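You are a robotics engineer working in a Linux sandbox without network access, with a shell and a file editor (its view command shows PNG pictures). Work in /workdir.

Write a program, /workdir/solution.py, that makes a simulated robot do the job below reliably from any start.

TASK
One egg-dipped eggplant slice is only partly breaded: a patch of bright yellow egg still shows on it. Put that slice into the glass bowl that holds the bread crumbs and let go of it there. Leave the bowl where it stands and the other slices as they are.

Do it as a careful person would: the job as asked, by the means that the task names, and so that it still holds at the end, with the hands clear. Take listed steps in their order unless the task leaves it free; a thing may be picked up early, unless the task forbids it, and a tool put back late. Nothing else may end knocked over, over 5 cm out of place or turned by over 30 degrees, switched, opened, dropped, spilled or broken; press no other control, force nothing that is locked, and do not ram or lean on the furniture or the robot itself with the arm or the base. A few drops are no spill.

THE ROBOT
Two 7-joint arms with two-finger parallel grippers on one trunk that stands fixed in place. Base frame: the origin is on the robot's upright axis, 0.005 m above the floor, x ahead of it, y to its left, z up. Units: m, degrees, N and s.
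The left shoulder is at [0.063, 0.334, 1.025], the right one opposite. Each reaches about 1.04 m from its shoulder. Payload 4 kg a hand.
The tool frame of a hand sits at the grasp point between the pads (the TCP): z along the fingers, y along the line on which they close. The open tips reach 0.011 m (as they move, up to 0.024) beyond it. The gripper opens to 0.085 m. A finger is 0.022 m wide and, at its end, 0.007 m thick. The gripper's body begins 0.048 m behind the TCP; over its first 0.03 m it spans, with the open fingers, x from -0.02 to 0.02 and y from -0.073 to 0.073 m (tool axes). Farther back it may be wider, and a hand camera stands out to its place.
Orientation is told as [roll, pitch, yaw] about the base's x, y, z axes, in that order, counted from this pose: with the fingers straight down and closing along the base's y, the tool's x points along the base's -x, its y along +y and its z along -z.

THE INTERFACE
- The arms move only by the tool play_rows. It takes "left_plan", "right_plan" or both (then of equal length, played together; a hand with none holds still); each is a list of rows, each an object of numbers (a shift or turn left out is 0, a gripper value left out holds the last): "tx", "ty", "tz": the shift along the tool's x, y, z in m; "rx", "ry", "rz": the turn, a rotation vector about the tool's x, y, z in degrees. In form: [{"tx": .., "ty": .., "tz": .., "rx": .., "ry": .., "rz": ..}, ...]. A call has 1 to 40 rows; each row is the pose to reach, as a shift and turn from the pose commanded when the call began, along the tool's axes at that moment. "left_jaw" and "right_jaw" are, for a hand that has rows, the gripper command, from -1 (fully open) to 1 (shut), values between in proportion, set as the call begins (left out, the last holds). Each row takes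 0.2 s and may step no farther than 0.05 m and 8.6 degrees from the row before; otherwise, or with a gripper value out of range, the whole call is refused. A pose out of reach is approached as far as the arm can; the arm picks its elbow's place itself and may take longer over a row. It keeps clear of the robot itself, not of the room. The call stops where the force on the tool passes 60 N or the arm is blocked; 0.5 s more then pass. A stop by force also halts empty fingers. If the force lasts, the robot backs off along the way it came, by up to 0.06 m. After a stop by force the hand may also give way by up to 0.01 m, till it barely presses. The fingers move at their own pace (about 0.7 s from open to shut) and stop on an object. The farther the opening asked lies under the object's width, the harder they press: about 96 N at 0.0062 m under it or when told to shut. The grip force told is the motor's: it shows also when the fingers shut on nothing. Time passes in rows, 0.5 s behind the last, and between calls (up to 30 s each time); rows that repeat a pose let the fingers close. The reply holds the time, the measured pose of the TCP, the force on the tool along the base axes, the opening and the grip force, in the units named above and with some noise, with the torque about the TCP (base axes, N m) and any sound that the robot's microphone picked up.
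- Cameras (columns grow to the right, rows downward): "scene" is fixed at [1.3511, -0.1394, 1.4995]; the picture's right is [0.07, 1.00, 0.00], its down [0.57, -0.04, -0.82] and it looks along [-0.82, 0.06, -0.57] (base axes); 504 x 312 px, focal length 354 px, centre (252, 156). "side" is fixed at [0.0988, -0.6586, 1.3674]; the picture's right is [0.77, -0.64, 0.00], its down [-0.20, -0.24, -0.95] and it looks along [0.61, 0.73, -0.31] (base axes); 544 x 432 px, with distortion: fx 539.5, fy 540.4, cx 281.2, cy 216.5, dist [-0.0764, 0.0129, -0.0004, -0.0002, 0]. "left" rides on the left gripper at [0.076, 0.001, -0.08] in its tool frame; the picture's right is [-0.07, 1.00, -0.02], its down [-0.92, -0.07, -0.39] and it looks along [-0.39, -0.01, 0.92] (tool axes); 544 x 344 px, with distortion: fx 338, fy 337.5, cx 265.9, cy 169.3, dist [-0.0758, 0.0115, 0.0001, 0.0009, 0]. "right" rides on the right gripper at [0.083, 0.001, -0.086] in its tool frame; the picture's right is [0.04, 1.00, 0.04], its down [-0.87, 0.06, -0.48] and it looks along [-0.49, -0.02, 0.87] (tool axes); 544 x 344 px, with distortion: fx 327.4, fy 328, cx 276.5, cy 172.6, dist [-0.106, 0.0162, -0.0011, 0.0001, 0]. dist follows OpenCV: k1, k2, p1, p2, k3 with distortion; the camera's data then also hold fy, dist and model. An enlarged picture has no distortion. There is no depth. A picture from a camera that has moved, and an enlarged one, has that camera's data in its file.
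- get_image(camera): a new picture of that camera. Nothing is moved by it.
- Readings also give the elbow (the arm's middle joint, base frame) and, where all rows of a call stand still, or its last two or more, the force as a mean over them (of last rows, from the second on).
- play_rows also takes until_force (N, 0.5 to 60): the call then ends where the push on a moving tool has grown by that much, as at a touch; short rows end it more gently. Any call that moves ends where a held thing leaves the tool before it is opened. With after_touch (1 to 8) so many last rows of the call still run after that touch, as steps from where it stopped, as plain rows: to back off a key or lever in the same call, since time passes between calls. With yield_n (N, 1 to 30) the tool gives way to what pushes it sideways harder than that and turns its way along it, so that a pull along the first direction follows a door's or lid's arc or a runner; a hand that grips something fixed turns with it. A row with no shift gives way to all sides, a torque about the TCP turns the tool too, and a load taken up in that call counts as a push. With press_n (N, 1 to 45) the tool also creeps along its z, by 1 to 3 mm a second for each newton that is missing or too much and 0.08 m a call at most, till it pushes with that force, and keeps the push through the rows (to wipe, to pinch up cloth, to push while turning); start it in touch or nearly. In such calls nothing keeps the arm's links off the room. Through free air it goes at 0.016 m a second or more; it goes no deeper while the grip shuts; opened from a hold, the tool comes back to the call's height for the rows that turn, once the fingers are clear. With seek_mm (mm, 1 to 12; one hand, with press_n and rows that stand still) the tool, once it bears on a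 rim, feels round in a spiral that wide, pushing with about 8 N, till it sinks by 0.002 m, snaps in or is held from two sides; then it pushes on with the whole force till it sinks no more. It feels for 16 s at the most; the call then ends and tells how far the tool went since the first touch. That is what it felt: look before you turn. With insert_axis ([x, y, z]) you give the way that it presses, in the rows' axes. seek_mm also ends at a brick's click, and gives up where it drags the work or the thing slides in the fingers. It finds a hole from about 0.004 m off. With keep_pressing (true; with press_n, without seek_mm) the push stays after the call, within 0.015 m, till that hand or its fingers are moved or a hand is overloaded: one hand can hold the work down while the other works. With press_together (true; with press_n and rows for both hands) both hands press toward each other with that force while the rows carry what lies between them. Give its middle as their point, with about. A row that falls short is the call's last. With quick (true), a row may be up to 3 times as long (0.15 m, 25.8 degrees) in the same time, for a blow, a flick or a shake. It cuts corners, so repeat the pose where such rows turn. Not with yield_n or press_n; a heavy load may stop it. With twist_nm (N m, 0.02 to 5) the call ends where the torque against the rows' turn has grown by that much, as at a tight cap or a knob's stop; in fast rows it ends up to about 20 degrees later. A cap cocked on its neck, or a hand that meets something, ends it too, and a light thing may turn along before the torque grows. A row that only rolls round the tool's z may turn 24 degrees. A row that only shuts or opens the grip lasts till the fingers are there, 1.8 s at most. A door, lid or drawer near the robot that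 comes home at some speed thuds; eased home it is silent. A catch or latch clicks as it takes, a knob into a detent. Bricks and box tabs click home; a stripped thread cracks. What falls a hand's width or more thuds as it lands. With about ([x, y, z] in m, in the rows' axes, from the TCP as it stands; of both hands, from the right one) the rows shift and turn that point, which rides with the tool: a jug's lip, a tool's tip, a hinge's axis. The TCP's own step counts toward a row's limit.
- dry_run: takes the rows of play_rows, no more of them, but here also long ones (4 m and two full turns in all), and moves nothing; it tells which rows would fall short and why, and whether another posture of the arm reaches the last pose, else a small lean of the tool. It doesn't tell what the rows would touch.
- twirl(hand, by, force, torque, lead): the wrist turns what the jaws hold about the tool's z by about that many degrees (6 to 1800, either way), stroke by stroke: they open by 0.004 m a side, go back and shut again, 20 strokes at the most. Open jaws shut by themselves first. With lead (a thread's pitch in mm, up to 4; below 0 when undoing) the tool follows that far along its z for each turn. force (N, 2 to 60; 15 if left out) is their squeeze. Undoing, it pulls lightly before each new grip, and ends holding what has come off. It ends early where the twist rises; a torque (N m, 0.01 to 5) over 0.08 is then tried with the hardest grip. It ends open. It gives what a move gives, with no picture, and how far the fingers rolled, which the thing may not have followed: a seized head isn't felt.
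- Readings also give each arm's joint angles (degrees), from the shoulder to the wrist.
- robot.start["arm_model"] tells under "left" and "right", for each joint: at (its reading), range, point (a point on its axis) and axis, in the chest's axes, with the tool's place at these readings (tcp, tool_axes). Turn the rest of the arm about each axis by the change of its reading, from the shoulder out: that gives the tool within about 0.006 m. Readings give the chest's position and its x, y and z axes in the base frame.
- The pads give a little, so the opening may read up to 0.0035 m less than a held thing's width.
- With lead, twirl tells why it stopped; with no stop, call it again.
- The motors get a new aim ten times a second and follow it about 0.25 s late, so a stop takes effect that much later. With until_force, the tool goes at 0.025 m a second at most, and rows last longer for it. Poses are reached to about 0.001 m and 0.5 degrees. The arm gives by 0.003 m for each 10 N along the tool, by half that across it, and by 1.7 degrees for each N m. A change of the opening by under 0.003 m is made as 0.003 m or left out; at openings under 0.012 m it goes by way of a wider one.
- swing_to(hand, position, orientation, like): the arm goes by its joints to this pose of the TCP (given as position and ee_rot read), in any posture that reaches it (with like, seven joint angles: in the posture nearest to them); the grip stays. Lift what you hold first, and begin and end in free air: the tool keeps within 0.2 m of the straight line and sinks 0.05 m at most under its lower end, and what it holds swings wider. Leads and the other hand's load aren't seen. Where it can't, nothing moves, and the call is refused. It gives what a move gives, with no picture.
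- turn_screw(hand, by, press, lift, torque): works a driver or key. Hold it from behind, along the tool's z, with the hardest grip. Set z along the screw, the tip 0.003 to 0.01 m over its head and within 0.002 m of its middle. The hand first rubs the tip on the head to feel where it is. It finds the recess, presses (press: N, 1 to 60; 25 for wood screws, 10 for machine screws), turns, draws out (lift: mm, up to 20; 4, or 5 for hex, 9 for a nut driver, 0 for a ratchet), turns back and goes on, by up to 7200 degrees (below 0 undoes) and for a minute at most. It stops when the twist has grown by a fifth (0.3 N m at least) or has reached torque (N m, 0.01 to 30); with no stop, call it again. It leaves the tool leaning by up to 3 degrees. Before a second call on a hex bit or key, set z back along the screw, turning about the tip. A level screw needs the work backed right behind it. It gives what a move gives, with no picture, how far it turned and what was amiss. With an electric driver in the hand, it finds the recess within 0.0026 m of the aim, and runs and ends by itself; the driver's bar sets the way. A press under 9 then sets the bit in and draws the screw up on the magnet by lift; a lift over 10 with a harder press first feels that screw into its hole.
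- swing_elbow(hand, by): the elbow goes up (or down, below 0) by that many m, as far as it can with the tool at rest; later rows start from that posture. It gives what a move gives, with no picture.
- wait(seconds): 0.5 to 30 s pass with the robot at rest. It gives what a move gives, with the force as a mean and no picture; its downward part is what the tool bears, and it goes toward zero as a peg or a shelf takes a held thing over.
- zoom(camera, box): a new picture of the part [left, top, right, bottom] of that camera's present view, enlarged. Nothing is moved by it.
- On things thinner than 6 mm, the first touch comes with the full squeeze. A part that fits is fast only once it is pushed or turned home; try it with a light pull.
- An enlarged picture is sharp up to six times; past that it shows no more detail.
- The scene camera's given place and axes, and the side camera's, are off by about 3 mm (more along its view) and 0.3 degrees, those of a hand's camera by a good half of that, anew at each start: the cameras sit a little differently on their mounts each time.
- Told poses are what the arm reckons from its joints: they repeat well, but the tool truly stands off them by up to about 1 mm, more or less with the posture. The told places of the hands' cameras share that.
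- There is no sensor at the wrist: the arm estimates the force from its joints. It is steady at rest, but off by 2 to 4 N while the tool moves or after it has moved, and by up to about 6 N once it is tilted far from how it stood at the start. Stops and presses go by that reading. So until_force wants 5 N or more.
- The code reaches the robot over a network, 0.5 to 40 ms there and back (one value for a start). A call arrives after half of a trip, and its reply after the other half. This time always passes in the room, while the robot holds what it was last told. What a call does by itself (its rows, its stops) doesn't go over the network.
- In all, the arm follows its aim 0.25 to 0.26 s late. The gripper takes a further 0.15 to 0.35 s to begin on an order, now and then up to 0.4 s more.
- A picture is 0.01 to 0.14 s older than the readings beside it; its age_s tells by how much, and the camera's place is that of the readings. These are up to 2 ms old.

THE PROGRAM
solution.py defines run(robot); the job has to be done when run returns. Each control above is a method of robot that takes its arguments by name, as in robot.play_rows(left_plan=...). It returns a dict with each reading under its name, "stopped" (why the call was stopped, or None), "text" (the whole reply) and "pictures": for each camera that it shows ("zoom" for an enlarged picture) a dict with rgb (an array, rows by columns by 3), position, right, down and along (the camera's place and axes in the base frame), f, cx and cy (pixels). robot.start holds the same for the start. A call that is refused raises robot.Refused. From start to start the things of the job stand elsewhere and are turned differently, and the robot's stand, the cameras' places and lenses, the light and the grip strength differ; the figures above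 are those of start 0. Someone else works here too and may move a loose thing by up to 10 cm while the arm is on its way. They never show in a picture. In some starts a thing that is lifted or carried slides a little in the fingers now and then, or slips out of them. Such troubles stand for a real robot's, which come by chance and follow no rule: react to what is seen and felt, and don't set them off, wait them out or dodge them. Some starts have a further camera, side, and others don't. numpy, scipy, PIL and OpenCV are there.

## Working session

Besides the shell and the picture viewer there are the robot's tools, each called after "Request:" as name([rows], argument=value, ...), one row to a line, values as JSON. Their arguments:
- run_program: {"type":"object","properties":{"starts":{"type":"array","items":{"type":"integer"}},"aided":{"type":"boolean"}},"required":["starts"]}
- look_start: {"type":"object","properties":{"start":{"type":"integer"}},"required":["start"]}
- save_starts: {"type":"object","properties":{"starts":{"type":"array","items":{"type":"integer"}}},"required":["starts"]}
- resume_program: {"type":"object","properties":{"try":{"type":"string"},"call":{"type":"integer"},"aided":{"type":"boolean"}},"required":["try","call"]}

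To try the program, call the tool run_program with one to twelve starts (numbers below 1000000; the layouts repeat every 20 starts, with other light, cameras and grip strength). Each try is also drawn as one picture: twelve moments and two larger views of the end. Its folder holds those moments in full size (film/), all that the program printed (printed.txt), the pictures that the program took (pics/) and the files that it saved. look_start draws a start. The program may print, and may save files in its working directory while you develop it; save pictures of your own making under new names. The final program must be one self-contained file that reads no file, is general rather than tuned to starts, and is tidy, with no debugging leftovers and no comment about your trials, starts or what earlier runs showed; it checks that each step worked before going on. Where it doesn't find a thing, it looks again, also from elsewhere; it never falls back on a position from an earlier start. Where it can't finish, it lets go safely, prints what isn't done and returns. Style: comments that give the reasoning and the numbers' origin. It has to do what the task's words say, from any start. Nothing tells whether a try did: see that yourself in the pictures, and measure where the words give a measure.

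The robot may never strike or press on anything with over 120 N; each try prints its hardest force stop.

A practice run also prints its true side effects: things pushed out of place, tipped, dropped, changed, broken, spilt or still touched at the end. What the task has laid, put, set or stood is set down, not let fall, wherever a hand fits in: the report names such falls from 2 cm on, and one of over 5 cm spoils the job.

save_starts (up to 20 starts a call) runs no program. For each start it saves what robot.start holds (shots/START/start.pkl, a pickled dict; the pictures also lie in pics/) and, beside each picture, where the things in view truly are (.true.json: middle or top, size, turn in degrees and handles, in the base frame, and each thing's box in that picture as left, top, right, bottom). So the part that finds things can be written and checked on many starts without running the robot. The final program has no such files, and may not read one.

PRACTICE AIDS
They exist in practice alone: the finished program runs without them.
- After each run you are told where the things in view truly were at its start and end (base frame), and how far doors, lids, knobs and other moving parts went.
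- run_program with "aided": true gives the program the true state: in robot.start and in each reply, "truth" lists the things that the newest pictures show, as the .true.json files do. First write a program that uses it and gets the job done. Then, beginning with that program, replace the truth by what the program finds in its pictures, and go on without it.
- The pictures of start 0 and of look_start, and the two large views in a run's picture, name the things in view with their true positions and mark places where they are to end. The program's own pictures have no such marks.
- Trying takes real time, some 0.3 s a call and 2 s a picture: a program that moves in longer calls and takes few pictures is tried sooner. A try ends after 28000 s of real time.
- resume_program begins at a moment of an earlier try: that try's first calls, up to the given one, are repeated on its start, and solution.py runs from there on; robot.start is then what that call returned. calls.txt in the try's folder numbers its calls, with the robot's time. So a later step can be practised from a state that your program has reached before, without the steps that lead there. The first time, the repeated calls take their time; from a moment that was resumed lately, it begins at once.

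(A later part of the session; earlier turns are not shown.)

Request:
run_program(starts=[42012,43013,44014,45015,46016,47017,48018,49019,50000,51001,52002,53003])

```text
start 42012: the program ran to its end; ended at 70 s after 31 calls; force stops 0; side effects: none; picture: runs/031_start42012/film.png
truly, at the start (base frame, m): egg-dipped eggplant slice middle [0.884, 0.118, 0.924], turned 68.0 degrees; crumb bowl top [0.885, -0.104, 0.904], turned -81.0 degrees
truly, at the end (base frame, m): egg-dipped eggplant slice middle [0.898, -0.104, 0.925], turned 84.0 degrees; crumb bowl top [0.885, -0.104, 0.904], turned -81.0 degrees; breaded eggplant slice middle [0.856, 0.431, 0.91], turned -1.0 degrees
truly, parts that move: far cart drawer slides from 0 (shut) to 280 (open) mm: 0 at the start, 0 to 0 on the way, 0 at the end; egg carton lid turns from 0 (shut) to 150 (open) degrees: -0 at the start, -0 to -0 on the way, -0 at the end
Done: the partly breaded slice lies in the bowl of crumbs.

start 43013: the program ran to its end; ended at 71 s after 30 calls; force stops 0; side effects: none; picture: runs/031_start43013/film.png
truly, at the start (base frame, m): egg-dipped eggplant slice middle [0.856, 0.017, 0.916], turned 72.0 degrees; crumb bowl top [0.848, -0.135, 0.895], turned -2.0 degrees
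truly, at the end (base frame, m): egg-dipped eggplant slice middle [0.858, -0.13, 0.916], turned 109.0 degrees; crumb bowl top [0.848, -0.135, 0.895], turned -2.0 degrees; breaded eggplant slice middle [0.841, 0.31, 0.901], turned 0.0 degrees
truly, parts that move: far cart drawer slides from 0 (shut) to 280 (open) mm: 0 at the start, 0 to 0 on the way, 0 at the end; foil seal turns from 0 (shut) to 150 (open) degrees: 12 at the start, 12 to 12 on the way, 12 at the end
Done: the partly breaded slice lies in the bowl of crumbs.

start 44014: the program ran to its end; ended at 67 s after 30 calls; force stops 0; side effects: none; picture: runs/031_start44014/film.png
truly, at the start (base frame, m): egg-dipped eggplant slice middle [0.855, 0.012, 0.928], turned 62.0 degrees; crumb bowl top [0.802, -0.22, 0.908], turned 88.0 degrees
truly, at the end (base frame, m): egg-dipped eggplant slice middle [0.815, -0.217, 0.929], turned 87.0 degrees; crumb bowl top [0.802, -0.22, 0.908], turned 88.0 degrees; raw eggplant slice middle [0.837, -0.461, 0.939], turned 94.0 degrees; glass crumb bowl middle [0.802, -0.22, 0.938], turned 88.0 degrees; raw eggplant slice middle [0.841, -0.459, 0.927], turned 44.0 degrees; raw eggplant slice middle [0.839, -0.46, 0.915], turned -6.0 degrees; white slice plate middle [0.839, -0.46, 0.913], turned -6.0 degrees
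truly, parts that move: far cart drawer slides from 0 (shut) to 280 (open) mm: 0 at the start, 0 to 0 on the way, 0 at the end; egg carton lid turns from 0 (shut) to 150 (open) degrees: -0 at the start, -0 to -0 on the way, -0 at the end; foil seal turns from 0 (shut) to 150 (open) degrees: 12 at the start, 12 to 12 on the way, 12 at the end
Done: the partly breaded slice lies in the bowl of crumbs.

start 45015: the program ran to its end; ended at 67 s after 30 calls; force stops 0; side effects: none; picture: runs/031_start45015/film.png
truly, at the start (base frame, m): egg-dipped eggplant slice middle [0.83, -0.038, 0.933], turned 61.0 degrees; crumb bowl top [0.771, -0.301, 0.912], turned 91.0 degrees
truly, at the end (base frame, m): egg-dipped eggplant slice middle [0.785, -0.3, 0.933], turned 90.0 degrees; crumb bowl top [0.771, -0.301, 0.912], turned 91.0 degrees; glass crumb bowl middle [0.771, -0.301, 0.942], turned 91.0 degrees; raw eggplant slice middle [0.804, -0.517, 0.943], turned 94.0 degrees; raw eggplant slice middle [0.808, -0.515, 0.931], turned 44.0 degrees; raw eggplant slice middle [0.807, -0.516, 0.919], turned -6.0 degrees; white slice plate middle [0.806, -0.516, 0.917], turned -6.0 degrees; breaded eggplant slice middle [0.856, 0.335, 0.917], turned -5.0 degrees
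truly, parts that move: far cart drawer slides from 0 (shut) to 280 (open) mm: 52.1 at the start, 52.1 to 52.1 on the way, 52.1 at the end; egg carton lid turns from 0 (shut) to 150 (open) degrees: -0 at the start, -0 to -0 on the way, -0 at the end
Done: the partly breaded slice lies in the bowl of crumbs.

start 46016: the program ran to its end; ended at 72 s after 31 calls; force stops 0; side effects: none; picture: runs/031_start46016/film.png
truly, at the start (base frame, m): egg-dipped eggplant slice middle [0.835, 0.133, 0.932], turned 69.0 degrees; crumb bowl top [0.831, -0.13, 0.912], turned -85.0 degrees
truly, at the end (base frame, m): egg-dipped eggplant slice middle [0.844, -0.121, 0.933], turned 95.0 degrees; crumb bowl top [0.831, -0.13, 0.912], turned -85.0 degrees; breaded eggplant slice middle [0.796, 0.405, 0.917], turned 5.0 degrees; breaded eggplant slice middle [0.803, 0.503, 0.916], turned 5.0 degrees
truly, parts that move: far cart drawer slides from 0 (shut) to 280 (open) mm: 0 at the start, 0 to 0 on the way, 0 at the end
Done: the partly breaded slice lies in the bowl of crumbs.

start 47017: the program ran to its end; ended at 75 s after 34 calls; force stops 0; side effects: none; picture: runs/031_start47017/film.png
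truly, at the start (base frame, m): egg-dipped eggplant slice middle [0.844, 0.153, 0.929], turned 77.0 degrees; crumb bowl top [0.84, -0.008, 0.908], turned -80.0 degrees
truly, at the end (base frame, m): egg-dipped eggplant slice middle [0.856, -0.014, 0.929], turned 73.0 degrees; crumb bowl top [0.84, -0.008, 0.908], turned -80.0 degrees; breaded eggplant slice middle [0.78, 0.454, 0.914], turned 3.0 degrees; breaded eggplant slice middle [0.789, 0.557, 0.913], turned 3.0 degrees
truly, parts that move: far cart drawer slides from 0 (shut) to 280 (open) mm: 0 at the start, 0 to 0 on the way, 0 at the end
Done: the partly breaded slice lies in the bowl of crumbs.

start 48018: the program ran to its end; ended at 67 s after 30 calls; force stops 0; side effects: none; picture: runs/031_start48018/film.png
truly, at the start (base frame, m): egg-dipped eggplant slice middle [0.818, -0.032, 0.922], turned 64.0 degrees; crumb bowl top [0.791, -0.197, 0.901], turned -99.0 degrees
truly, at the end (base frame, m): egg-dipped eggplant slice middle [0.804, -0.196, 0.922], turned 98.0 degrees; crumb bowl top [0.791, -0.197, 0.901], turned -99.0 degrees; raw eggplant slice middle [0.803, -0.489, 0.932], turned 94.0 degrees; raw eggplant slice middle [0.807, -0.486, 0.92], turned 44.0 degrees; raw eggplant slice middle [0.805, -0.488, 0.908], turned -6.0 degrees; white slice plate middle [0.805, -0.488, 0.906], turned -6.0 degrees; glass crumb bowl middle [0.791, -0.197, 0.931], turned -99.0 degrees; pepper mill middle [0.907, -0.361, 0.986], turned -61.0 degrees
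truly, parts that move: far cart drawer slides from 0 (shut) to 280 (open) mm: 49.8 at the start, 49.8 to 49.8 on the way, 49.8 at the end
Done: the partly breaded slice lies in the bowl of crumbs.

start 49019: the program ran to its end; ended at 78 s after 38 calls; force stops 0; side effects: none; picture: runs/031_start49019/film.png
truly, at the start (base frame, m): egg-dipped eggplant slice middle [0.856, 0.149, 0.92], turned 76.0 degrees; crumb bowl top [0.849, -0.018, 0.899], turned 1.0 degrees
truly, at the end (base frame, m): egg-dipped eggplant slice middle [0.865, -0.025, 0.92], turned 73.0 degrees; crumb bowl top [0.849, -0.019, 0.899], turned 1.0 degrees; breaded eggplant slice middle [0.794, 0.429, 0.905], turned 6.0 degrees; breaded eggplant slice middle [0.797, 0.533, 0.904], turned 6.0 degrees
truly, parts that move: far cart drawer slides from 0 (shut) to 280 (open) mm: 0 at the start, 0 to 0 on the way, 0 at the end; foil seal turns from 0 (shut) to 150 (open) degrees: 12 at the start, 12 to 12 on the way, 12 at the end
Done: the partly breaded slice lies in the bowl of crumbs.

start 50000: the program ran to its end; ended at 68 s after 30 calls; force stops 0; side effects: none; picture: runs/031_start50000/film.png
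truly, at the start (base frame, m): egg-dipped eggplant slice middle [0.89, -0.026, 0.921], turned 62.0 degrees; crumb bowl top [0.835, -0.204, 0.9], turned 2.0 degrees
truly, at the end (base frame, m): egg-dipped eggplant slice middle [0.85, -0.199, 0.921], turned 91.0 degrees; crumb bowl top [0.837, -0.204, 0.9], turned 3.0 degrees; raw eggplant slice middle [0.852, -0.497, 0.931], turned 93.0 degrees; raw eggplant slice middle [0.856, -0.495, 0.919], turned 43.0 degrees
truly, parts that move: far cart drawer slides from 0 (shut) to 280 (open) mm: 0 at the start, 0 to 0 on the way, 0 at the end; foil seal turns from 0 (shut) to 150 (open) degrees: 12 at the start, 12 to 12 on the way, 12 at the end
Done: the partly breaded slice lies in the bowl of crumbs.

start 51001: the program ran to its end; ended at 67 s after 31 calls; force stops 0; side effects: none; picture: runs/031_start51001/film.png
truly, at the start (base frame, m): egg-dipped eggplant slice middle [0.856, -0.056, 0.931], turned 62.0 degrees; crumb bowl top [0.814, -0.23, 0.911], turned 176.0 degrees
truly, at the end (base frame, m): egg-dipped eggplant slice middle [0.826, -0.228, 0.932], turned 92.0 degrees; crumb bowl top [0.814, -0.23, 0.911], turned 176.0 degrees; glass crumb bowl middle [0.814, -0.23, 0.941], turned 176.0 degrees; raw eggplant slice middle [0.847, -0.525, 0.942], turned 95.0 degrees; raw eggplant slice middle [0.851, -0.522, 0.93], turned 45.0 degrees
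truly, parts that move: far cart drawer slides from 0 (shut) to 280 (open) mm: 0 at the start, 0 to 0 on the way, 0 at the end
Done: the partly breaded slice lies in the bowl of crumbs.

start 52002: the program ran to its end; ended at 67 s after 30 calls; force stops 0; side effects: none; picture: runs/031_start52002/film.png
truly, at the start (base frame, m): egg-dipped eggplant slice middle [0.871, -0.059, 0.916], turned 62.0 degrees; crumb bowl top [0.84, -0.227, 0.895], turned -1.0 degrees
truly, at the end (base frame, m): egg-dipped eggplant slice middle [0.853, -0.225, 0.916], turned 92.0 degrees; crumb bowl top [0.84, -0.227, 0.895], turned -1.0 degrees
truly, parts that move: far cart drawer slides from 0 (shut) to 280 (open) mm: 0 at the start, 0 to 0 on the way, 0 at the end; foil seal turns from 0 (shut) to 150 (open) degrees: 12 at the start, 12 to 12 on the way, 12 at the end
Done: the partly breaded slice lies in the bowl of crumbs.

start 53003: the program ran to its end; ended at 78 s after 38 calls; force stops 0; side effects: none; picture: runs/031_start53003/film.png
truly, at the start (base frame, m): egg-dipped eggplant slice middle [0.894, -0.028, 0.932], turned 66.0 degrees; crumb bowl top [0.856, -0.195, 0.911], turned 172.0 degrees
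truly, at the end (base frame, m): egg-dipped eggplant slice middle [0.869, -0.19, 0.932], turned 92.0 degrees; crumb bowl top [0.857, -0.195, 0.911], turned 172.0 degrees
truly, parts that move: far cart drawer slides from 0 (shut) to 280 (open) mm: 0 at the start, 0 to 0 on the way, 0 at the end; egg carton lid turns from 0 (shut) to 150 (open) degrees: -0 at the start, -0 to -0 on the way, -0 at the end
Done: the partly breaded slice lies in the bowl of crumbs.
```

View /workdir/runs/031_start49019/film.png

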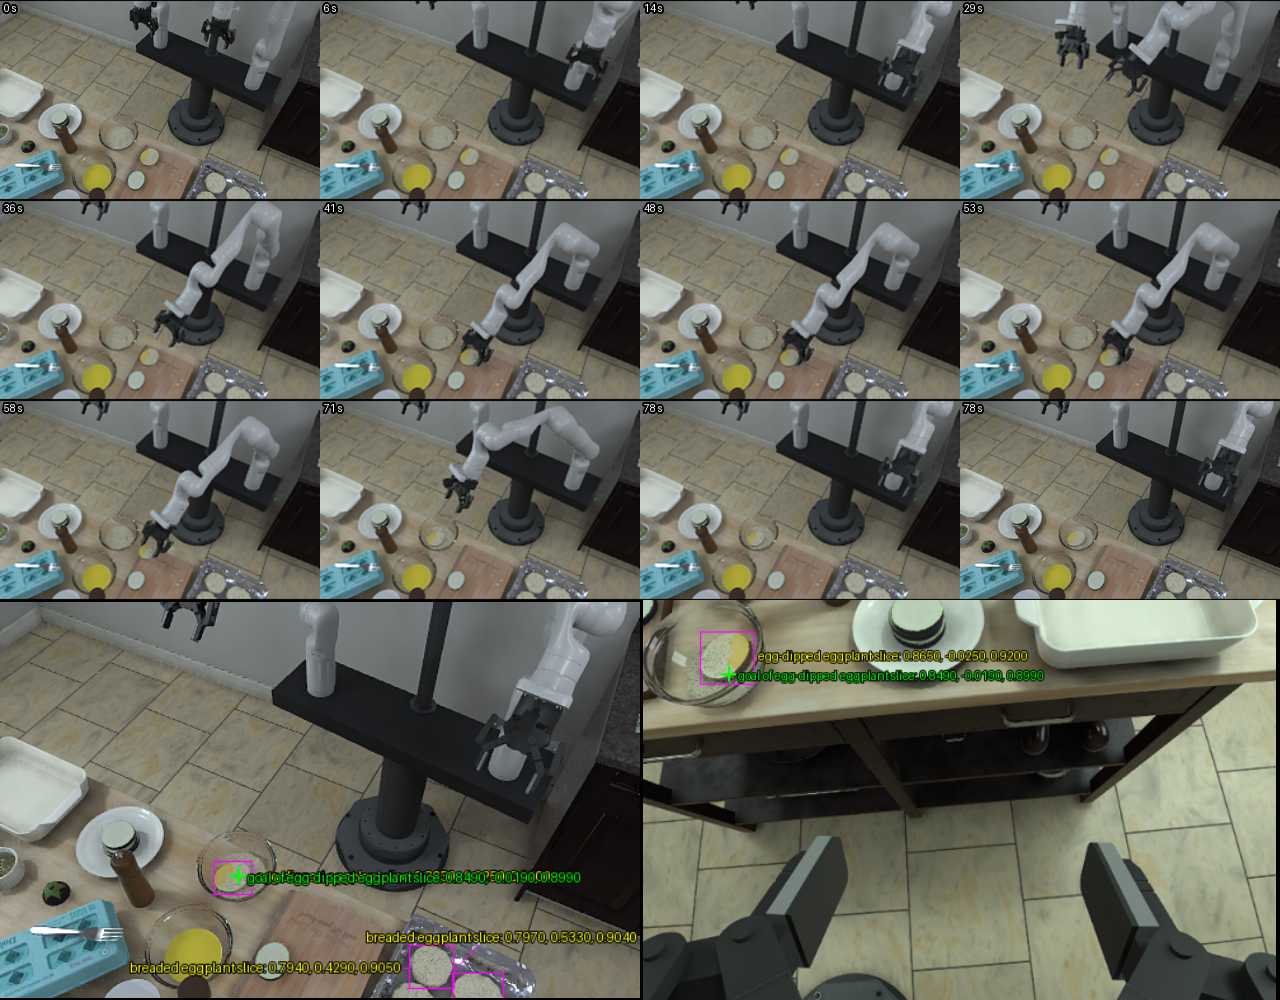

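```bash
cd /workdir && cmp solution.py runs/031_start53003/solution.py && echo "solution.py is the tested file"; cat runs/031_*/printed.txt | sort | uniq -c
```

```text
solution.py is the tested file
     12 Done: the partly breaded slice lies in the bowl of crumbs.
```

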